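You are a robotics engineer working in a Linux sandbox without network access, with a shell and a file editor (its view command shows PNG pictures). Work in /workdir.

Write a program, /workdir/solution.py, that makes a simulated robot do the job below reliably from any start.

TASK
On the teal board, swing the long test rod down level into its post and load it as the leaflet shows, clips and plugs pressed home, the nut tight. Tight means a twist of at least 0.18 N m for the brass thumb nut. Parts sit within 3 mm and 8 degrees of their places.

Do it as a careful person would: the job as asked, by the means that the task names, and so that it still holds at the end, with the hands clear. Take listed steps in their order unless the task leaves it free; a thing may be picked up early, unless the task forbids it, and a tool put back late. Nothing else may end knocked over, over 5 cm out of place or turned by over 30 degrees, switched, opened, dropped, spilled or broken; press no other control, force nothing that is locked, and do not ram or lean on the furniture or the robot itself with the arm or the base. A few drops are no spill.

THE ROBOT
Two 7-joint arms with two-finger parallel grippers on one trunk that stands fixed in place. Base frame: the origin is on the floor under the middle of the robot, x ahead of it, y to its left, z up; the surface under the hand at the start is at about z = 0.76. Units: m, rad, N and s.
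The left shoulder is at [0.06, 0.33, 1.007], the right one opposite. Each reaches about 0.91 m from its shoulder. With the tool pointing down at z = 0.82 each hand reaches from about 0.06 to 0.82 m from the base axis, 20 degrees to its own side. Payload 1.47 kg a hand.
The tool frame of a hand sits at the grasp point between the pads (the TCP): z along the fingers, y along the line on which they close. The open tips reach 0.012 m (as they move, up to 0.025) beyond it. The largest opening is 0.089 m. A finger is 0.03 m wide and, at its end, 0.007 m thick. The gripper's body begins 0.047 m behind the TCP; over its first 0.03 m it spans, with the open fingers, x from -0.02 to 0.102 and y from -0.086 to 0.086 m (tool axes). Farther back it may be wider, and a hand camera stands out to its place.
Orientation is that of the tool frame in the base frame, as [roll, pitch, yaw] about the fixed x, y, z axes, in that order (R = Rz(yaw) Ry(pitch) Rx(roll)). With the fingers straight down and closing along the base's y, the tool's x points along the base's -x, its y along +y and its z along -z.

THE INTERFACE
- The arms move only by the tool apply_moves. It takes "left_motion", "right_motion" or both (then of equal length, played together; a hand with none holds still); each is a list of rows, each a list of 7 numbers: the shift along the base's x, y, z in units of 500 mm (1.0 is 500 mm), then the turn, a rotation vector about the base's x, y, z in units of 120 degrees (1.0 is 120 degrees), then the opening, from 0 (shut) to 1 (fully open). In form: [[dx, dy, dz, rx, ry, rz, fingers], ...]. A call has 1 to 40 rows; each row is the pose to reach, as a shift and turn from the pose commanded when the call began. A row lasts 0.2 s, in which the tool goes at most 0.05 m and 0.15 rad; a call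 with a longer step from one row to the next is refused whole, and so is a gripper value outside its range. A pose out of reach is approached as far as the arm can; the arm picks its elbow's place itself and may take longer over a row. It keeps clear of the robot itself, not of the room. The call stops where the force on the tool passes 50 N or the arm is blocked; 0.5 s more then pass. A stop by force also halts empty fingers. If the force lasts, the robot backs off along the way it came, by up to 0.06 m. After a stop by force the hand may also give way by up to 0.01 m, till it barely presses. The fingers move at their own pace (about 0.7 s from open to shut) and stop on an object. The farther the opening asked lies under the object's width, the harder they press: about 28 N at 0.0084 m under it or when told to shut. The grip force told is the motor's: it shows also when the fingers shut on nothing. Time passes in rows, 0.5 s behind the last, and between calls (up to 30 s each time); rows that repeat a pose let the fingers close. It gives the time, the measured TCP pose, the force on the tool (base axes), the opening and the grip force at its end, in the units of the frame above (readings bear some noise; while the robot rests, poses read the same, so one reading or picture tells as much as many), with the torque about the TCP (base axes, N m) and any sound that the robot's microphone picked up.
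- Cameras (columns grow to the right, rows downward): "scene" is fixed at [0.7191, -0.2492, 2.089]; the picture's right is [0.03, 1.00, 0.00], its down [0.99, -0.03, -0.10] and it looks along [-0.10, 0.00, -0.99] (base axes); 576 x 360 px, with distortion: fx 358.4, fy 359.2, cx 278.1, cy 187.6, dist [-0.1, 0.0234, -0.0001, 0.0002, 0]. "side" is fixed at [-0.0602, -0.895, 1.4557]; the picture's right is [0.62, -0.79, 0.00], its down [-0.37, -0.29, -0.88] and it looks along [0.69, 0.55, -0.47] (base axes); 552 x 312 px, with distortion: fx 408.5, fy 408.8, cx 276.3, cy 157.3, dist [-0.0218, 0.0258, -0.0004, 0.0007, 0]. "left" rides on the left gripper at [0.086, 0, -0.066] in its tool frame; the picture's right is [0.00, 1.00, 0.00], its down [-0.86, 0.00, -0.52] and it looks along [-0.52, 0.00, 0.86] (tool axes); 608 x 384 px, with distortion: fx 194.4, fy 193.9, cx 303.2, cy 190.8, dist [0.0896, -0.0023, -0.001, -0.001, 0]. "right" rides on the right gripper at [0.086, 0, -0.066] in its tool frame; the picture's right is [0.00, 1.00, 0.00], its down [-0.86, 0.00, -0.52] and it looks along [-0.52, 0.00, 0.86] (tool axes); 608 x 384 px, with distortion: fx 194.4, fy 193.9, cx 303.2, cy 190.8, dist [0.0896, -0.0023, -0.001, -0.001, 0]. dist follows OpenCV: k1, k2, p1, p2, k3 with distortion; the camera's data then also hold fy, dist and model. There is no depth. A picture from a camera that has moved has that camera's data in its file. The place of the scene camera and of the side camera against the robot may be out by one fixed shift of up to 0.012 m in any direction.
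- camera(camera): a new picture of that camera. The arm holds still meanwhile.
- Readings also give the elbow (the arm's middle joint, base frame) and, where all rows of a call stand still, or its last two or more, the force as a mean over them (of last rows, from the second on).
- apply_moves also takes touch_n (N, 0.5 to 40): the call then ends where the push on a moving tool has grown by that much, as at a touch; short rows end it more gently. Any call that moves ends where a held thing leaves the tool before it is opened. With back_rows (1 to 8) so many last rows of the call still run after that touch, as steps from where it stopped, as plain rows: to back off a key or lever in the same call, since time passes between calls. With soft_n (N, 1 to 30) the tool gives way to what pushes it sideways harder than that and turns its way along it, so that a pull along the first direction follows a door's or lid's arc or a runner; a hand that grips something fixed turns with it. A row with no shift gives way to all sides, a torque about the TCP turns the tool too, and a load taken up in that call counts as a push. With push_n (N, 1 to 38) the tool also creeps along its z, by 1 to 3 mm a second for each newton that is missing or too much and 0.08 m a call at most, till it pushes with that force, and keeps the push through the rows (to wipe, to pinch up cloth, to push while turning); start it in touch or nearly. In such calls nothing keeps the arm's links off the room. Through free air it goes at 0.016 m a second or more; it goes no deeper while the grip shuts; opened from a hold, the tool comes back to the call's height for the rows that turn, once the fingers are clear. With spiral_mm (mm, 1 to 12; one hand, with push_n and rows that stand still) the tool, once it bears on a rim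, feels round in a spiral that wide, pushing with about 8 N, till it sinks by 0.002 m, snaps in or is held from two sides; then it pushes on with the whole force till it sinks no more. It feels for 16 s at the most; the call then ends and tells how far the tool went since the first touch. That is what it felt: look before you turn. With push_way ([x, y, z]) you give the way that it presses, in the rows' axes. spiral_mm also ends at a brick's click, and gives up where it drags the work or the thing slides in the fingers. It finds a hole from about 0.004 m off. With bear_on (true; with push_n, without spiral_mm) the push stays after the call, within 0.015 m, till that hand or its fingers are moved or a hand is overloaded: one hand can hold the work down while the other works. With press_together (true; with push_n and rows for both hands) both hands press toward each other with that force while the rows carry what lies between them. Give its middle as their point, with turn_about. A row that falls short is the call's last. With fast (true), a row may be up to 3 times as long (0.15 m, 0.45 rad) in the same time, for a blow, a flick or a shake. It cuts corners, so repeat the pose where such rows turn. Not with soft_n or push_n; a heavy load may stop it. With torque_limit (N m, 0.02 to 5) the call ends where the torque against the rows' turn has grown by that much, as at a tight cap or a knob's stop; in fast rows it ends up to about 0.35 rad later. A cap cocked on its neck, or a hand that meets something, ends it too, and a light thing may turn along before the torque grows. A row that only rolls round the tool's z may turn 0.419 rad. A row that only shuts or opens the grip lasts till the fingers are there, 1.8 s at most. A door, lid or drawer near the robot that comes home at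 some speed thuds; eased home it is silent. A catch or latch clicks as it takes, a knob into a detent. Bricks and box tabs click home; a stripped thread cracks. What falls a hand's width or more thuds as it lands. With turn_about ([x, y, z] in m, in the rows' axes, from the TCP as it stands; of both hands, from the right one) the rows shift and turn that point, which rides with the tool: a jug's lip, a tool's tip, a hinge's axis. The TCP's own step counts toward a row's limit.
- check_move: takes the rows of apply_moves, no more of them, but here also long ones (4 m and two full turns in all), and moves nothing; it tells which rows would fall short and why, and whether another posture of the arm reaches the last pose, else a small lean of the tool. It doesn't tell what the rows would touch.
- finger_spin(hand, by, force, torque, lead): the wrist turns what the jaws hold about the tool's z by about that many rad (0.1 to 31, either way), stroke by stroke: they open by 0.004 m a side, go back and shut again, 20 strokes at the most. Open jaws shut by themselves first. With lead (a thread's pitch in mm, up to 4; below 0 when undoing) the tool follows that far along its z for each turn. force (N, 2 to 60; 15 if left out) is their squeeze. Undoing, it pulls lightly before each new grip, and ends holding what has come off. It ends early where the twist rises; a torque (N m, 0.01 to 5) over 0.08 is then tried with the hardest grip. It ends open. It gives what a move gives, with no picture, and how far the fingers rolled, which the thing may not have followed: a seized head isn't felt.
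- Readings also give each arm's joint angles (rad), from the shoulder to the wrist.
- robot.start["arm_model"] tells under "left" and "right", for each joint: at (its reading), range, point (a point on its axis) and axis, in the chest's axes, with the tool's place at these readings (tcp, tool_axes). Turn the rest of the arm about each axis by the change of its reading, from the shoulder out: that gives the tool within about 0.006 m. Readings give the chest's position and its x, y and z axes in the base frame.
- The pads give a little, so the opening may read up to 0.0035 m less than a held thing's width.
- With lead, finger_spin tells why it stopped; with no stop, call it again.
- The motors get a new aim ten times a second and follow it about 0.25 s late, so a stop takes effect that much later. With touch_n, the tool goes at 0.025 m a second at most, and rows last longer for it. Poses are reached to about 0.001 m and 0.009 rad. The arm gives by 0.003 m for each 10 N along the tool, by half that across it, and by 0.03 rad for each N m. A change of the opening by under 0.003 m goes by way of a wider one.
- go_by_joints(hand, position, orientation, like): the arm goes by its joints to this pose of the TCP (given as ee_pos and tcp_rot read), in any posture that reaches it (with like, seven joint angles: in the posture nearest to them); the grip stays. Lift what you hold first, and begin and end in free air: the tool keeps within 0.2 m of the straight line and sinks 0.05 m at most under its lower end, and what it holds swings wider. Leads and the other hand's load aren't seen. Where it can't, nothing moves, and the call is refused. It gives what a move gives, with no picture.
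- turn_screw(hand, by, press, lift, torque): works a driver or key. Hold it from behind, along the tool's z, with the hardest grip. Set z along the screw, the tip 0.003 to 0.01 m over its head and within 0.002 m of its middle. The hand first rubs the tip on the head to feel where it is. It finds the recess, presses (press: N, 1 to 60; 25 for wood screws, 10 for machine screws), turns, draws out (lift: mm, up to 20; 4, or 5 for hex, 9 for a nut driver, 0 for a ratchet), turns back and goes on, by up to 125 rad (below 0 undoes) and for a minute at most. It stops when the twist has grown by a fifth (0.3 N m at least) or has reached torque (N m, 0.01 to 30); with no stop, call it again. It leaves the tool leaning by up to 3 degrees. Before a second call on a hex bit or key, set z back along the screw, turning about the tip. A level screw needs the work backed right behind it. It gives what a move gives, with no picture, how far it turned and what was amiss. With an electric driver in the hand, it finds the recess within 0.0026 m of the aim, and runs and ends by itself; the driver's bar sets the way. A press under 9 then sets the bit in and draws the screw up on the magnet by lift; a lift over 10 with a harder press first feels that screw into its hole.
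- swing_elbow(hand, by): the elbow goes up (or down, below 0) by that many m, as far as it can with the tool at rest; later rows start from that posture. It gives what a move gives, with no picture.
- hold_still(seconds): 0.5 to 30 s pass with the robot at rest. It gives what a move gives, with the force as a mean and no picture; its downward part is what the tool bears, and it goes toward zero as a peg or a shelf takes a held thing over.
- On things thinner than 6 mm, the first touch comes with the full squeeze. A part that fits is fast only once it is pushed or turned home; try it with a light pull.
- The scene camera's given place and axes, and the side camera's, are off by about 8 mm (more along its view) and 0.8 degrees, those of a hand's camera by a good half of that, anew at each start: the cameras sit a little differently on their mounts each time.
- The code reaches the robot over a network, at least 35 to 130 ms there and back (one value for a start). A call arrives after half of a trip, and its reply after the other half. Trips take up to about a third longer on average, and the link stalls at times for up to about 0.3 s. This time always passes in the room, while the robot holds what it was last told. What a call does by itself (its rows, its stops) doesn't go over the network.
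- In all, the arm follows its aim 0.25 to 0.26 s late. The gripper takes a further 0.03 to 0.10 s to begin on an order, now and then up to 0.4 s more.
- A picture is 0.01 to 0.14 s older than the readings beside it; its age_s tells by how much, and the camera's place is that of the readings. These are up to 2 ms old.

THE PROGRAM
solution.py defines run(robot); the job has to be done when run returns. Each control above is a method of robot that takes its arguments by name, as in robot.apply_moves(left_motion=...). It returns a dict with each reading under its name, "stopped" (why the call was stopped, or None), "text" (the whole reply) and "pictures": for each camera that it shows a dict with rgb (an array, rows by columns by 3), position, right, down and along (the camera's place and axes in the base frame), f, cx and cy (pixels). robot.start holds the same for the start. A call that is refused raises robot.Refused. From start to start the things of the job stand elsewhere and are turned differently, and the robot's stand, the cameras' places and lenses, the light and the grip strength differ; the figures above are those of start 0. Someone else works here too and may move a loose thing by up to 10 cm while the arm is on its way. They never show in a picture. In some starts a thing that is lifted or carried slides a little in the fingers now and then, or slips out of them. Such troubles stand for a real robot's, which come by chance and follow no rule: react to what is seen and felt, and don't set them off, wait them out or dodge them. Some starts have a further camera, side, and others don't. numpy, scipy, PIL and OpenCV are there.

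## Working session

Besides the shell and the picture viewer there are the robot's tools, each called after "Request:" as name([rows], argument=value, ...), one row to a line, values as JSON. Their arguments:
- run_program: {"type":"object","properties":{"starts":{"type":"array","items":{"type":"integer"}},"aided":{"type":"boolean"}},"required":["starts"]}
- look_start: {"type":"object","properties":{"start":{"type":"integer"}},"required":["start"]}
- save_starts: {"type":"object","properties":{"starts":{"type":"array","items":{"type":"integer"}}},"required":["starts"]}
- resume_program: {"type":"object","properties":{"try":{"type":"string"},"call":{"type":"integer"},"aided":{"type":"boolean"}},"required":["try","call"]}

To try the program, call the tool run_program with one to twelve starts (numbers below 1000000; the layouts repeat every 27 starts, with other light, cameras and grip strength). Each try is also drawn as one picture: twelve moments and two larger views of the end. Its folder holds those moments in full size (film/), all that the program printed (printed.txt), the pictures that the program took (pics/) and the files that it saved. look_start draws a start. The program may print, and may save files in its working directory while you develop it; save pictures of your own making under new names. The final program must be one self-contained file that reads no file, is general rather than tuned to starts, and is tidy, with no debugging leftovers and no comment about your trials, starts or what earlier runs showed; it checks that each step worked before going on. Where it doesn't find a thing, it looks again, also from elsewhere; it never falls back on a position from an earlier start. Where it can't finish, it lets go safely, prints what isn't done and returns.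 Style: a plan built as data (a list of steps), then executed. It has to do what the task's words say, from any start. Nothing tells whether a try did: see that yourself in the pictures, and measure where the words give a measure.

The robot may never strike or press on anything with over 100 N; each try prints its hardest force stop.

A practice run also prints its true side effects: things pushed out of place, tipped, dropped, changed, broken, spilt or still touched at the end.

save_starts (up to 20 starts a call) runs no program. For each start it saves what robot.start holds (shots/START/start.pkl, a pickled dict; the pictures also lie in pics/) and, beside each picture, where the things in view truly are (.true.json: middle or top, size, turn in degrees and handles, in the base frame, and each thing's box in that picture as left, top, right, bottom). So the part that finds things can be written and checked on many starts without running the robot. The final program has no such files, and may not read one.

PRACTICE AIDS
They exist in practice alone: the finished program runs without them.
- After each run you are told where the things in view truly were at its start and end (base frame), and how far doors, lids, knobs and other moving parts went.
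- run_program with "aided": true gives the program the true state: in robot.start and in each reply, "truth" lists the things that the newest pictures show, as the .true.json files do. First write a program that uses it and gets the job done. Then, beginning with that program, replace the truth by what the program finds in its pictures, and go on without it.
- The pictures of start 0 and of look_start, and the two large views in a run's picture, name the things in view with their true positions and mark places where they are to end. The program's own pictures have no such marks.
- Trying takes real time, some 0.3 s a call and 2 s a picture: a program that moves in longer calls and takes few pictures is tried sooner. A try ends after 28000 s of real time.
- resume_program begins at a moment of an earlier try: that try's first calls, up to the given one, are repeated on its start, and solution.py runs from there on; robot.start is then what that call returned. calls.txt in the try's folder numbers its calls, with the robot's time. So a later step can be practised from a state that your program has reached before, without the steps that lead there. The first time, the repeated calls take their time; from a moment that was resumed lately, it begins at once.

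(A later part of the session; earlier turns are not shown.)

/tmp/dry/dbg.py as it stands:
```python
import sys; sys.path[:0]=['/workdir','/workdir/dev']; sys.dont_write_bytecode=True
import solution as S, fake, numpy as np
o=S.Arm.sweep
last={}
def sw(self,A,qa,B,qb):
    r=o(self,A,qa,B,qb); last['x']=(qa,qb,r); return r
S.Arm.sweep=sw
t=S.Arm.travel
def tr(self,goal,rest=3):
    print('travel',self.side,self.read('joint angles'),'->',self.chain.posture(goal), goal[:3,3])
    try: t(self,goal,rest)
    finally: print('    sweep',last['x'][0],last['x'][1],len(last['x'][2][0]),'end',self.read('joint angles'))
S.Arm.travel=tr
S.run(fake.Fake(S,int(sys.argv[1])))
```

```bash
cd /workdir; wc -l dev/s*.py solution.py; cat dev/build.sh; cat dev/s2_arm.py
```

```text
   133 dev/s1_geo.py
   307 dev/s2_arm.py
   278 dev/s3_vis.py
    45 dev/s4_models.py
    76 dev/s5_parts.py
   276 dev/s6_find.py
   287 dev/s7_eyes.py
   306 dev/s8_grasp.py
   331 dev/s9_work.py
  2072 dev/sol_017.py
  2108 dev/sol_018.py
  2120 dev/sol_021.py
     4 dev/sub.py
  2120 solution.py
 10463 total
#!/bin/bash
# build.sh [dbg [extra python line]]
cd /workdir; cat dev/s[1-9]_*.py > solution.py
if [ "$1" = dbg ]; then cat dev/dbg.py >> solution.py; echo "$2" >> solution.py; fi
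python3 -B -c "import solution" && wc -l solution.py

# ---------------------------------------------------------------- the robot

FULL_OPENING = 0.089
MARGIN = 0.014
LOADED_STEP = 0.015
CAMERA_MOUNT = pose([0.0865, 0, -0.0658], axes_from([-0.5171, 0, 0.8559], np.array([-0.8559, 0, -0.5171])))


def tip_reach(opening):
    """How far the finger tips reach beyond the TCP; they swing forward as they close."""
    return np.sqrt(0.055 ** 2 - (opening / 2 - 0.009) ** 2) - 0.0299


def hand_boxes(opening):
    """The hand in its tool frame: two finger tips, eight more pieces of the fingers, then body, wrist and camera."""
    w, t = opening / 2 / MM, tip_reach(opening) / MM
    pieces = [(15.5, 0, 7.3, 0, 12), (15.5, 0, 13, 12, 38), (15.5, 0, 18, 38, 50), (15.5, 2, 29, 50, 68),
              (8, 15, 54 - 0.27 * w, 56, 90)]
    fingers = [box((-half, half), (s * (w + inner), s * (w + outer)), (t - far, t - near))
               for half, inner, outer, near, far in pieces for s in (1, -1)]
    return np.array(fingers + [
        box((-22, 30), (-53, 53), (-80, -47)), box((-34, 36), (-53, 53), (-150, -80)),
        box((-38, 38), (-53, 38), (-180, -150)), box((-38, 38), (-38, 38), (-285, -180)),
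        box((-56, -28), (-18, 18), (-121, -80)), box((-18, 18), (-13, 13), (-32, -1), CAMERA_MOUNT),
        beam(np.array([0.035, 0, -0.123]), np.array([0.088, 0, -0.089]), 0.006)])


class Chain:
    """Kinematics of one arm, from the model that the robot gives."""

    def __init__(self, start, side):
        model = start["arm_model"][side]
        chest = pose(start["chest position"], np.array(start["chest axes"]).T)
        self.zero = np.array(model["at"])
        self.low, self.high = np.array(model["range"]).T
        self.points = apply(chest, model["point"])
        self.axes = unit(model["axis"]) @ chest[:3, :3].T
        tool_axes = Rotation.from_matrix(np.array(model["tool_axes"]).T).as_matrix()
        self.tool = chest @ pose(model["tcp"], tool_axes)
        self.column = box((-80, 80), (-80, 80), (-400, 75), pose(self.points[0]))

    def forward(self, q):
        T, points, axes = np.eye(4), np.empty((7, 3)), np.empty((7, 3))
        for i, angle in enumerate(q - self.zero):
            points[i], axes[i] = T[:3, :3] @ self.points[i] + T[:3, 3], T[:3, :3] @ self.axes[i]
            R = rotation(self.axes[i] * angle)
            T = T @ pose(self.points[i] - R @ self.points[i], R)
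        return T @ self.tool, points, axes

    def solve(self, goal, q, upright=0.0, rounds=25, endless_roll=False):
        """Joint angles near q that reach the goal, or None; `upright` pulls the elbow to the top."""
        slack = np.r_[np.zeros(6), 9.0 * endless_roll]
        low, high = self.low - slack, self.high + slack
        for _ in range(rounds):
            T, points, axes = self.forward(q)
            miss = np.r_[goal[:3, 3] - T[:3, 3], 0.3 * cv2.Rodrigues(goal[:3, :3] @ T[:3, :3].T)[0][:, 0]]
            size = np.linalg.norm(miss)
            if size < 5e-4:
                return q
            J = np.vstack([np.cross(axes, T[:3, 3] - points).T, 0.3 * axes.T])
            pull = -upright * min(1.0, size * 20) * q * [0, 0, 1, 0, 0, 0, 0]
            for _ in range(2):
                step = pull + J.T @ np.linalg.solve(J @ J.T + 2e-4 * np.eye(6), miss - J @ pull)
                jammed = ((q <= low + 1e-6) & (step < 0)) | ((q >= high - 1e-6) & (step > 0))
                if not jammed.any():
                    break
                J = J * ~jammed
            q = np.clip(q + step / max(1.0, np.abs(step).max() / 0.5), low, high)
        return None

    def posture(self, goal):
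        """The elbow-up posture for a tool pose, or None if there is none well inside the joint ranges."""
        wrist = goal[:3, 3] - 0.247 * goal[:3, 2] - self.points[0]
        if np.linalg.norm(wrist) > 0.74:
            return None
        q = np.array([np.arctan2(wrist[1], wrist[0]) * self.axes[0, 2], -0.1, 0, 2.0, 0, 1.0, 0])
        T, _, axes = self.forward(q)
        q[6] = rotvec(goal[:3, :3] @ T[:3, :3].T) @ axes[6]
        q = self.solve(goal, q, upright=0.5, rounds=30, endless_roll=True)
        if q is None:
            return None
        q[6] = (q[6] + np.pi) % (2 * np.pi) - np.pi
        return q if self.slack(q) > 0 else None

    def track(self, path, q):
        """The postures that the arm goes through along a path, or None if it comes near the end of its range."""
        postures = []
        for T in path:
            q = self.solve(T, q, upright=0.5)
            if q is None or self.slack(q) < -0.1:
                return None
            postures.append(q)
        return postures

    def slack(self, q):
        """How far (rad) a posture lies inside the range in which the arm follows rows well."""
        return min(np.minimum(q - self.low, self.high - q).min() - 0.22, q[3] - 0.6, q[5] - 0.25, 0.9 - abs(q[2]))

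    def link_boxes(self, q):
        """The wrist, the forearm's end, which bulges to one side, and the rest of the forearm."""
        _, p, axes = self.forward(q)
        forearm = pose(p[4], axes_from(axes[4] * np.sign(axes[4] @ (p[3] - p[4])), axes[5]))
        return np.array([beam(p[6], p[4], 0.05), box((-50, 50), (-98, 52), (-48, 200), forearm),
                         beam(apply(forearm, 0.2 * Z), p[3], 0.065)])


class Hold:
    """A part in a hand: its pose in the tool's frame, its width between the pads, and whether that pose is only rough."""

    def __init__(self, part, T, width, rough):
        self.part, self.T, self.width, self.rough = part, T, width, rough


class Arm:
    """One arm: its readings, straight moves, and planned travel among obstacles."""

    def __init__(self, robot, side, obstacles):
        self.robot, self.side, self.obstacles = robot, side, obstacles
        self.chain = Chain(robot.start, side)
        self.sign = 1 if side == "left" else -1
        self.home = pose([0.24, 0.46 * self.sign, 1.06]) @ attitude(90 * self.sign)
        self.reply = dict(robot.start, stopped=None)
        self.order = FULL_OPENING
        self.hold = None
        self.trail, self.failures = [], []
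        self.clicks = 0

    def read(self, name):
        return np.array(self.reply[f"{self.side}_{name}"])

    @property
    def tool(self):
        return pose(self.read("ee_pos"), Rotation.from_euler("xyz", self.read("tcp_rot")).as_matrix())

    @property
    def opening(self):
        return float(self.read("opening"))

    @property
    def parked(self):
        return apart(self.tool, self.home)[0] < 0.03

    @property
    def emptied(self):
        """Whether the last move ended with nothing between the fingers."""
        return self.opening < 0.003 or "left the" in (self.reply["stopped"] or "")

    def body(self):
        """Boxes round the whole arm, with room to spare, for the other arm to keep away from."""
        q = self.read("joint angles")
        joints = self.chain.forward(q)[1]
        return np.concatenate([self.tool @ hand_boxes(self.opening), self.chain.link_boxes(q), [beam(joints[0], joints[3], 0.09)]])

    def rows(self, twists, **options):
        """Run rows given as twists from the commanded pose; returns why they stopped, if they did."""
        scale = np.repeat([0.5, np.radians(120)], 3)
        fingers = float(np.clip(self.order / FULL_OPENING, 0, 1))
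        rows = [(np.asarray(twist) / scale).tolist() + [fingers] for twist in twists]
        self.reply = self.robot.apply_moves(**{f"{self.side}_motion": rows}, **options)
        self.clicks += bool(re.search("heard:.*(snap|click)", self.reply["text"]))
        return self.reply["stopped"]

    def push(self, force, seconds=0.6, **options):
        """Press straight down."""
        self.rows([np.zeros(6)] * round(seconds / 0.2), push_n=force, push_way=[0, 0, -1], **options)

    def follow(self, path, rest=0, **options):
        """Run a list of closely spaced poses that begins at the present one."""
        while len(path) > 1:
            far = [i for i, T in enumerate(path) if i > 34 or apart(path[0], T)[1] > 150]
            count = far[0] if far else len(path)
            twists = [offset(path[0], T) for T in path[1:count]]
            stopped = self.rows(twists + twists[-1:] * (rest if count == len(path) else 0), **options)
            if stopped:
                return stopped
            path = path[count - 1:]
        return None

    def straight(self, goal, step=0.04, rest=0, **options):
        return self.follow(finer([self.tool, goal], step), rest, **options)

    def settle(self, goal, within=0.3 * MM):
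        """Take out what is left between the measured pose and the goal."""
        for _ in range(4):
            distance, angle = apart(self.tool, goal)
            if distance < within and angle < 0.3:
                break
            self.straight(goal, rest=3)

    def fingers(self, opening):
        self.order = opening
        self.rows([np.zeros(6)] * 3)

    def prepare(self, opening):
        """Open or shut the empty fingers, after leaving any place where they would meet something."""
        if abs(opening - self.order) < MM:
            return
        boxes = self.obstacles(self)
        swept = np.concatenate([hand_boxes(size)[:10] for size in np.linspace(self.opening, opening, 5)])
        if gaps(self.tool @ swept, boxes).min() < 0.008:
            ways = [path for path, _ in self.exits(self.tool, self.read("joint angles"), boxes, self.way_back())
                    if gaps(path[-1] @ swept, boxes).min() > 0.008]
            if not ways or self.follow(ways[0], rest=1):
                raise Trouble(f"no room for the {self.side} fingers")
        self.fingers(opening)

    def clearance(self, T, q, boxes):
        """The least gap between the boxes and the hand, with its load, and with its arm if a posture is given."""
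        mine = [T @ hand_boxes(self.opening)]
        mine += [T @ self.hold.T @ self.hold.part.solids] if self.hold else []
        mine += [] if q is None else [self.chain.link_boxes(q)]
        return gaps(np.concatenate(mine), boxes).min()

    def sweep(self, A, qa, B, qb):
        """Poses and postures from A to B along a straight line in joint space."""
        ends = [offset(self.chain.forward(q)[0], T) for q, T in ((qa, A), (qb, B))]
        count = max(1, int(max(apart(A, B)[0] / 0.04, apart(A, B)[1] / 8)))
        while True:
            shares = np.linspace(0, 1, count + 1)
            joints = [qa + (qb - qa) * s for s in shares]
            path = [nudged(self.chain.forward(q)[0], ends[0] * (1 - s) + ends[1] * s)
                    for q, s in zip(joints, shares)]
            steps = np.array([apart(a, b) for a, b in zip(path, path[1:])]).max(0) / [0.045, 8.0]
            if steps.max() <= 1:
                return path, joints
            count = int(count * steps.max()) + 1

    def way_back(self):
        return finer([self.tool, self.trail[-1]], 0.04)[1:] + self.trail[-2::-1] if self.trail else []

    def exits(self, T, q, boxes, trail=()):
        """Ways out of a pose into free air, short ones first, as (path, posture at its end)."""
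        here = self.clearance(T, q, boxes)
        ways = [Z, -T[:3, 2], unit(Z - T[:3, 2] - 1.5 * X), unit(0.3 * Z - X), unit(2 * Z + Y), unit(2 * Z - Y), unit(2 * Z + X)]
        stride = 0.008 if self.hold else 0.025
        paths = [[shifted(T, way * stride * i) for i in range(1, 17)] for way in ways] + [list(trail)]
        found = [([T], q)] if here >= MARGIN else []
        for path in paths:
            at = q
            for i, step in enumerate(path, 1):
                at = self.chain.solve(step, at)
                gap = -1 if at is None else self.clearance(step, at, boxes)
                if gap < min(0.6 * MARGIN, here - 0.5 * MM):
                    break
                if (i % 3 == 2 or i == len(path)) and gap >= MARGIN:
                    found.append(([T] + path[:i], at))
        return sorted(found, key=lambda item: len(item[0]))

    @staticmethod
    def pairs(ways_out, ways_in):
        return sorted(itertools.product(ways_out, ways_in), key=lambda ab: len(ab[0][0]) + len(ab[1][0]))

    def crossing(self, ways_out, ways_in, boxes, tries):
        """The shortest free path made of a way out, a sweep of the joints, and a way in."""
        for (out, qa), (back, qb) in self.pairs(ways_out, ways_in)[:tries]:
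            path, joints = self.sweep(out[-1], qa, back[-1], qb)
            checks = list(zip(path, joints)) + [(nudged(a, offset(a, b) / 2), None) for a, b in zip(path, path[1:])]
            shuffled = np.random.default_rng(0).permutation(len(checks))
            if all(self.clearance(*checks[i], boxes) >= MARGIN for i in shuffled):
                return out[:-1] + path + back[-2::-1]
        return None

    def passable(self, path, q, boxes):
        """Whether the arm can follow a path from a posture without meeting anything."""
        postures = self.chain.track(path, q)
        return postures is not None and all(self.clearance(T, q, boxes) > 0.6 * MARGIN for T, q in zip(path, postures))

    def route(self, goal, preferred):
        """A free path to the goal, or None: a preferred one, a direct one, or one by a high pose on the arm's own side."""
        q_goal = self.chain.posture(goal)
        if q_goal is None:
            return None
        boxes, start = self.obstacles(self), self.tool
        ways_out, ways_in = self.exits(start, self.read("joint angles"), boxes, self.way_back()), self.exits(goal, q_goal, boxes)
        for (out, qa), (back, qb) in self.pairs(ways_out[:2], ways_in[:2])[::3] if preferred else ():
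            for path in itertools.islice(preferred(self.sweep(out[-1], qa, back[-1], qb)[0], (qa, qb), boxes), 12):
                if self.passable(path, qa, boxes):
                    return out[:-1] + path + back[-2::-1]
        path = self.crossing(ways_out, ways_in, boxes, 80)
        for place, yaw in itertools.product([(0.28, 0.22, 1.08), (0.36, 0.38, 1.14), (0.40, 0.1, 1.16)], (120, 200, 60, 270)):
            if path or not ways_out or not ways_in:
                break
            hub = pose(np.multiply(place, [1, self.sign, 1])) @ attitude(yaw * self.sign)
            via = [([hub], self.chain.posture(hub))]
            if via[0][1] is not None:
                first = self.crossing(ways_out, via, boxes, 25)
                last = first and self.crossing(via, ways_in, boxes, 25)
                path = last and first + last[1:]
        return path

    def travel(self, goal, rest=3, preferred=None):
        for _ in range(2):
            path = self.route(goal, preferred)
            if path is None:
                self.failures.append(goal)
                raise Trouble(f"no free way for the {self.side} hand")
            stopped = self.follow(finer(path, LOADED_STEP) if self.hold else path, rest)
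            self.trail = path[:1 + int(np.argmin([sum(apart(T, self.tool) * np.array([1, 0.003])) for T in path]))]
            if stopped:
                self.failures += [] if self.hold and self.emptied else [goal]
                raise Trouble(f"the {self.side} hand was stopped on its way: {stopped}")
            distance, angle = apart(self.tool, goal)
            if distance < 0.008 and angle < 3:
                return
        self.failures.append(goal)
        raise Trouble(f"the {self.side} hand fell short of its goal")
```

```bash
cd /workdir; cat dev/s8_grasp.py
```

```text
# ---------------------------------------------------------------- choosing grasps

FINGER_PLAY = 5 * MM
STAGING = [(-88, 0), (-88, 40), (-88, -40), (-88, 140), (-88, -140), (0, 270), (-15, -270), (95, 270)]
ROOM_WANTED = np.repeat([1.2, 2, 3, 4, 5], [2, 2, 4, 2, 7]) * MM


class Grasp:
    """The tool's pose in a part's frame, the width between the pads, and how poor a hold it is.

    Grasps of one kind differ only by the part's symmetry. In a rough one the part may turn as the fingers shut.
    """

    def __init__(self, tool, width, cost, kind, rough=False):
        self.tool, self.width, self.cost, self.kind, self.rough = tool, width, cost, kind, rough


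@functools.lru_cache(None)
def grasps(part):
    found = []
    for heading, width, half, heights in part.holds:
        width, reach = width * MM, tip_reach(width * MM)
        patch = np.array([(u, 0, z - np.mean(heights)) for u in np.linspace(-half, half, 7)
                          for z in np.linspace(*heights, 15)]) * MM
        leans = np.arange(-180, 180, 15 if part.is_round else 7.5)
        for lean, across, depth in itertools.product(leans, (0, -5, 5, -9, 9, -12, 12, -15, 15), (0, 2, 3.5, 5, 7, 10, 14)):
            tool = attitude(0, lean) @ pose([across * MM, 0, depth * MM - reach])
            x, _, z = apply(inverse(tool), patch).T
            cover = np.mean((np.abs(x) < 14.5 * MM) & (z < reach - 0.5 * MM) & (z > reach - 36 * MM))
            if cover < 0.3:
                continue
            cost = 3 * (1 - cover) + abs(across) / 10 + abs(depth - 7) / 30
            for flip in (0, 180):
                placed = pose([0, 0, np.mean(heights) * MM]) @ turn(Z, heading + flip) @ tool
                found.append(Grasp(placed, width, cost, (0 if part.is_round else heading + flip, lean, across, depth)))
    palm = hand_boxes(0)[10:]
    free = {g.kind: None for g in found}
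    for g in found:
        if free[g.kind] is None:
            free[g.kind] = gaps(g.tool @ palm, part.solids, 0.01).min() > 3 * MM
    return [g for g in found if free[g.kind]]


def rough_grasps(part, T, boxes):
    """Pinches across a part as it lies, from all sides, bred so that they hold much of it and leave the hand room."""
    cube = np.array(list(itertools.product(np.linspace(-1, 1, 7), repeat=3)))
    sizes, bulk = np.abs(np.linalg.det(part.solids)), apply(T, part.bulk)
    points = np.concatenate([apply(T @ B, cube) for B in part.solids]) - bulk
    shares = np.repeat(sizes / sizes.sum() / len(cube), len(cube))

    def pinch(yaw, lean, roll, across, tip):
        R = attitude(yaw, lean) @ turn(X, roll)
        x, y, z = (points @ R[:3, :3] - [across, 0, tip]).T
        swept, held = (np.abs(x) < 0.017) & (z < MM), (np.abs(x) < 0.014) & (z < -0.0015)
        if shares[held].sum() < 0.1 or np.ptp(y[held]) < np.ptp(y[swept]) - 0.003 or z.min() < -0.06 or abs(lean) > 75:
            return None
        width = np.ptp(y[swept])
        tool = inverse(T) @ shifted(R, bulk) @ pose([across, y[swept].min() + width / 2, tip - tip_reach(width)])
        cost = -1.5 * np.log(shares[held].sum()) + 40 * width + abs(roll) / 15
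        return Grasp(tool, np.ceil(width / 0.002) * 0.002, cost, (yaw, lean, roll, across, tip), True)

    rng, found, best = np.random.default_rng(0), [], {}
    trials = rng.uniform([0, -75, -25, -0.02, -0.012], [360, 75, 25, 0.02, 0.014], (5000, 5))
    for spread in np.geomspace(2, 0.4, 16):
        brood = [grasp for grasp in itertools.starmap(pinch, trials) if grasp]
        for width in {grasp.width for grasp in brood}:
            group = [grasp for grasp in brood if grasp.width == width]
            tools = T @ np.array([grasp.tool for grasp in group])
            for grasp, crowd in zip(group, crowding(tools, width, boxes, -tools[:, :3, 2], hit=5)):
                side = (grasp.kind[0] % 360 // 30, grasp.kind[1] // 40)
                best[side] = min(best.get(side, (np.inf,)), (grasp.cost + crowd, grasp.kind))
                found += [grasp] if crowd < 5 else []
        parents = np.repeat([kind for _, kind in sorted(best.values())[:24]], 50, axis=0)
        trials = parents + spread * rng.normal(0, [5, 5, 5, 0.002, 0.002], parents.shape)
    return found


def rod_grips(angle):
    """Tool poses in the rod's frame that keep clear of its cross pins, each with the angle down to which it can be held."""
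    def grip(along, yaw, lean):
        back = tip_reach(ROD_WIDTH) + 0.008 * abs(np.sin(np.radians(lean)))
        return pose([0, along * MM, -0.006]) @ attitude(yaw, lean) @ pose([0, 0, -back])
    leans = range(-54, 55, 18) if angle > 2 * OVER_POST else ()
    return [(grip(241, yaw, 0), 0) for yaw in (-90, 90)] + [(grip(207, yaw, lean), OVER_POST) for yaw in (-90, 90) for lean in leans]


def lean_cost(rise):
    """The cost of a tool's lean, from the upward part of its z axis."""
    return (np.degrees(np.arccos(np.clip(-rise, -1, 1))) / 45) ** 2


def crowding(tools, width, boxes, ways, play=FINGER_PLAY, hit=np.inf):
    """For each tool pose, the cost of what stands near the hand as it comes in along the ways; over `hit` where it would hit."""
    tools = np.reshape(tools, (-1, 4, 4))
    shut, wide = hand_boxes(width), hand_boxes(width + 2 * play)
    spare = np.full((len(tools), len(shut)), 0.02)
    for hand, back in [(shut, 0.0), (wide, 0.0), (wide, 0.02), (wide, 0.05)]:
        live = spare.min(1) > 0
        moved = tools[live].copy()
        moved[:, :3, 3] += back * (np.broadcast_to(ways, (len(tools), 3)))[live]
        spare[live] = np.minimum(spare[live], room(moved[:, None] @ hand, boxes, 0.013) - ROOM_WANTED)
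        spare[~live] -= 0.003
    cost = np.clip(1 - spare[:, 2:].min(1) / 0.008, 0, 1) + 0.3 * np.clip(1 - spare[:, :2].min(1) / 0.002, 0, 1)
    return np.where(spare.min(1) > 0, cost, hit - spare.min(1) / MM)


def strain(arm, tool, way, boxes):
    """The cost of the arm's posture at a tool pose and a little way back from it; inf if it has none."""
    cost = 0.0
    for T in (tool, shifted(tool, 0.06 * way)):
        q = arm.chain.posture(T)
        if q is None or gaps(arm.chain.link_boxes(q), boxes).min() < 0.01:
            return np.inf
        cost = max(cost, 3 * max(0.0, 0.35 - arm.chain.slack(q)) + max(0.0, q[3] - 2.5) * 2)
    return cost + sum(2.5 for T in arm.failures if (np.array(apart(T, tool)) < [0.065, 20]).all())


class Carry:
    """A way to move a part: which arm, which grasp, and the pose in which it is set down."""

    def __init__(self, cost, arm, grasp, goal):
        self.cost, self.arm, self.grasp, self.goal = cost, arm, grasp, goal


def plan_carry(arms, part, start, goals, boxes, limit, options=None):
    """The cheapest carry of a part from its pose to any one of the goal poses, or None if all cost more than the limit."""
    options = grasps(part) if options is None else options
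    if not options:
        return None
    tools = np.array([g.tool for g in options])
    goals = np.array(goals)
    rise_first, rise_last = tools[:, :3, 2] @ start[2, :3], (np.unique(goals[:, 2, :3].round(3), axis=0) @ tools[:, :3, 2].T).min(0)
    base = np.array([g.cost for g in options]) + 0.5 * lean_cost(rise_first) + lean_cost(rise_last)
    order = np.argsort(base, kind="stable")
    order = order[np.maximum(rise_first, rise_last)[order] < -0.2]
    best, endings = Carry(limit, None, None, None), {}

    def ending(arm, grasp):
        key = (arm.side, grasp.kind)
        if key not in endings:
            if grasp.kind not in endings:
                ends = goals @ grasp.tool
                ends = ends[ends[:, 2, 2] < max(-0.2, ends[:, 2, 2].min() + 1e-3)]
                endings[grasp.kind] = ends, crowding(ends, grasp.width, boxes, Z) + lean_cost(ends[:, 2, 2])
            ends, costs = endings[grasp.kind]
            natural = ends[:, :2, 0] @ unit(ends[0, :2, 3] - arm.chain.points[0, :2])
            costs = costs + 0.2 * (1 - natural)
            endings[key] = (np.inf, None)
            for i in np.argsort(costs):
                if costs[i] < endings[key][0]:
                    endings[key] = min(endings[key], (costs[i] + strain(arm, ends[i], Z, boxes), ends[i]), key=lambda e: e[0])
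        return endings[key]

    for first in range(0, len(order), 60):
        batch = order[first:first + 60]
        if base[batch[0]] >= best.cost:
            break
        for width in {options[i].width for i in batch}:
            group = [i for i in batch if options[i].width == width]
            picks = start @ tools[group]
            for i, pick, crowd in zip(group, picks, crowding(picks, width, boxes, -picks[:, :3, 2])):
                for arm in arms if base[i] + crowd < best.cost else ():
                    cost, end = ending(arm, options[i])
                    cost += options[i].cost + 0.5 * lean_cost(pick[2, 2]) + crowd
                    cost += 0.5 * np.linalg.norm(pick[:2, 3] - arm.chain.points[0, :2])
                    if cost < best.cost:
                        cost += strain(arm, pick, -pick[:3, 2], boxes)
                    if cost < best.cost:
                        best = Carry(cost, arm, options[i], end @ inverse(options[i].tool))
    return best if best.arm else None


def free_spots(board, boxes):
    """The two places on the board that have most room for putting a part down."""
    places = [apply(board, [x * MM, y * MM, BOARD_TOP]) for x, y in STAGING]
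    free = [gaps([pose(p + 0.04 * Z, np.eye(3) * [1e-3, 1e-3, 0.032])], boxes, 0.07).min() for p in places]
    return [places[i] for i in np.argsort(np.negative(free), kind="stable")[:2]]


def put_down(part, board, spot, rests):
    """Poses in which a part lies on a spot in one of the rests, at every 30 degrees of yaw."""
    poses = [pose(spot) @ turn(Z, yaw) @ T @ pose(-part.middle) for T in rests
             for yaw in range(0, 30 if part.is_round and abs(T[2, 2]) > 0.99 else 180 if T[2, 2] > 0.99 else 360, 30)]
    return resting(part, board, np.array(poses))


def alike(part, poses):
    """All the poses that differ from these only by the part's symmetry."""
    return (np.reshape(poses, (-1, 1, 4, 4)) @ part.turns).reshape(-1, 4, 4)


def plan_move(arms, part, start, board, boxes):
    """The first carry on a part's way to its seat (None if no hand can get a hold), and whether it ends there."""
    seats = alike(part, shifted(board @ part.seat, part.proud * Z))
    direct = plan_carry(arms, part, start, seats, boxes, 9.0)
    if direct and direct.cost < 4.5:
        return direct, True
    best, total = direct, direct.cost + 1 if direct else 16.0
    rests = part.rests + (UPRIGHT if start[2, 2] > 0.999 and part.rests[0] is not UPRIGHT[0] else [])
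    spots = free_spots(board, boxes)
    for spot, rest in itertools.product(spots, rests):
        stops = put_down(part, board, spot, [rest])
        if plan_carry(arms, part, start, alike(part, stops), boxes, total - 1.5) is None:
            continue
        for stop in stops:
            onward = plan_carry(arms, part, stop, seats, boxes, min(9.0, total - 1.2))
            first = onward and plan_carry(arms, part, start, alike(part, stop), boxes, total - onward.cost)
            if first:
                best, total = first, first.cost + onward.cost
        if best is not direct:
            break
    spot = max(spots, key=lambda p: np.linalg.norm(p - start[:3, 3]))
    as_found = put_down(part, board, spot, [pose(R=start[:3, :3])])
    best = best or plan_carry(arms, part, start, alike(part, put_down(part, board, spot, rests)), boxes, 12.0)
    best = best or plan_carry(arms, part, start, alike(part, as_found), boxes, 12.0)
    best = best or plan_carry(arms, part, start, alike(part, as_found), boxes, 12.0, rough_grasps(part, start, boxes))
    return best, best is not None and best is direct


def costs_to(source, costs):
    """For each cell of a grid, the cost of the cheapest chain of neighbouring cells to the source cell."""
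    total = np.full(costs.shape, np.inf)
    total[source] = 0
    for _ in range(2 * sum(costs.shape)):
        total = np.minimum(total, costs + ndimage.minimum_filter(total, footprint=ndimage.generate_binary_structure(3, 1)))
    return total


def downhill(total, cell):
    """The cells from one of them to the source of costs_to."""
    chain = [cell]
    while total[chain[-1]] > 0:
        near = np.clip(chain[-1] + np.int32([X, Y, Z, -X, -Y, -Z]), 0, np.subtract(total.shape, 1))
        chain.append(min(map(tuple, near), key=total.__getitem__))
    return chain


def fall_risk(board, points):
    """How bad it would be if a part fell from each point: worse from high up, by the table's edge and in cramped places."""
    x, y, _ = np.moveaxis(apply(inverse(board), points), -1, 0)
    cramped = ramp(x, -0.03, 0.03) * ramp(np.abs(y + 0.04), 0.23, 0.18) + ramp(x, 0.11, 0.16)
    return (np.abs(points[..., 2] - ground(board, points)) + 0.02) * (1 + 4 * ramp(x, -0.09, -0.16) + 2 * cramped)


def free_shifts(arm, T, q, shifts, mine, boxes):
    """By which of the shifts a tool pose stays within the arm's reach, with room for the forearm and for the hand's boxes."""
    nodes, which = np.unique(np.round(shifts / 0.045) * 0.045, axis=0, return_inverse=True)
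    found = [arm.chain.track([shifted(T, node)], q) for node in nodes]
    solids = np.array([np.r_[T @ mine, shifted(arm.chain.link_boxes((there or [q])[0])[:2], -node)] for there, node in zip(found, nodes)])
    solids, reached = solids[which.ravel()], np.array([bool(there) for there in found])[which.ravel()]
    solids[..., :3, 3] += shifts[:, None]
    return reached & (room(solids, boxes, MARGIN).min(1) > 0.9 * MARGIN)


def low_ways(arm, board, swept, postures, boxes):
    """Paths with the ends and the turn of a swept one, on which the held part stays low over open ground; the best first.

    The hand keeps its first attitude up to a place with room to turn, and its last one from there on.
    """
    first, last, load = swept[0], swept[-1], apply(arm.hold.T, arm.hold.part.middle)
    yaw = sum(offset(A, B)[5] for A, B in zip(swept, swept[1:]))
    tilt = rotvec(rotation(-yaw * Z) @ last[:3, :3] @ first[:3, :3].T)
    turning = np.array([pose(R=rotation(share * yaw * Z) @ rotation(share * tilt) @ first[:3, :3]) @ pose(-load)
                        for share in np.linspace(0, 1, int((abs(yaw) + np.linalg.norm(tilt)) / 0.12) + 2)])
    mine = np.concatenate([hand_boxes(arm.opening), arm.hold.T @ arm.hold.part.solids])
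    ends = np.array([apply(T, load) for T in (first, last)])
    span = np.abs(ends[1] - ends[0])
    size = np.where(span > 0.01, span / np.maximum(np.round(span / LOADED_STEP), 1), LOADED_STEP)
    low, high = np.minimum(ends.min(0) - 0.07, [board[0, 3] - 0.12, 1, 0]), ends.max(0) + [0.03, 0.07, 0.1]
    low[2] = TABLE + 0.02
    axes = [a + d * np.arange(np.ceil((lo - a) / d), (hi - a) / d) for a, d, lo, hi in zip(ends[0], size, low, high)]
    grid = np.stack(np.meshgrid(*axes, indexing="ij"), -1)
    risk, fields = fall_risk(board, grid), []
    for T, q, end in zip((first, last), postures, ends):
        free = free_shifts(arm, T, q, grid.reshape(-1, 3) - end, mine, boxes).reshape(risk.shape)
        fields.append(costs_to(tuple(np.argmin(np.abs(axis - c)) for axis, c in zip(axes, end)), np.where(free, risk, np.inf)))
    total = fields[0] + fields[1] + len(turning) * risk
    for _ in range(1500):
        cell = np.unravel_index(np.argmin(total), total.shape)
        if total[cell] == np.inf:
            return
        total[cell], turned = np.inf, shifted(turning, grid[cell])
        if all(room(turned[::stride, None] @ mine, boxes, MARGIN).min() > 0.9 * MARGIN for stride in (5, 1)):
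            there, onward = ([shifted(T, grid[c]) for c in downhill(field, cell)[1:-1]] for field, T in zip(fields, turning[[0, -1]]))
            yield [first, *there[::-1], *turned, *onward, last]
            total[np.linalg.norm(grid - grid[cell], axis=-1) < 0.06] = np.inf


def choose(arms, options, width, boxes, play=FINGER_PLAY):
    """Of options (cost, tool poses to pass through), the one that suits an arm best: (arm, tool poses)."""
    best = (np.inf, None, None)
    for cost, tools in sorted(options, key=lambda option: option[0]):
        if cost >= best[0]:
            break
        tools = np.array(tools)
        cost += crowding(tools, width, boxes, -tools[:, :3, 2], play).max()
        for arm in arms if cost < best[0] else ():
            total = cost + max(strain(arm, T, -T[:3, 2], boxes) for T in tools)
            total += 0.5 * np.linalg.norm(tools[0, :2, 3] - arm.chain.points[0, :2]) + 0.3 * arm.parked
            if total < best[0] and (np.abs(np.diff([arm.chain.posture(T) for T in tools], axis=0)) < 0.8).all():
                best = (total, arm, tools)
    if best[1] is None:
        raise Trouble("no arm can get there")
    return best[1:]
```

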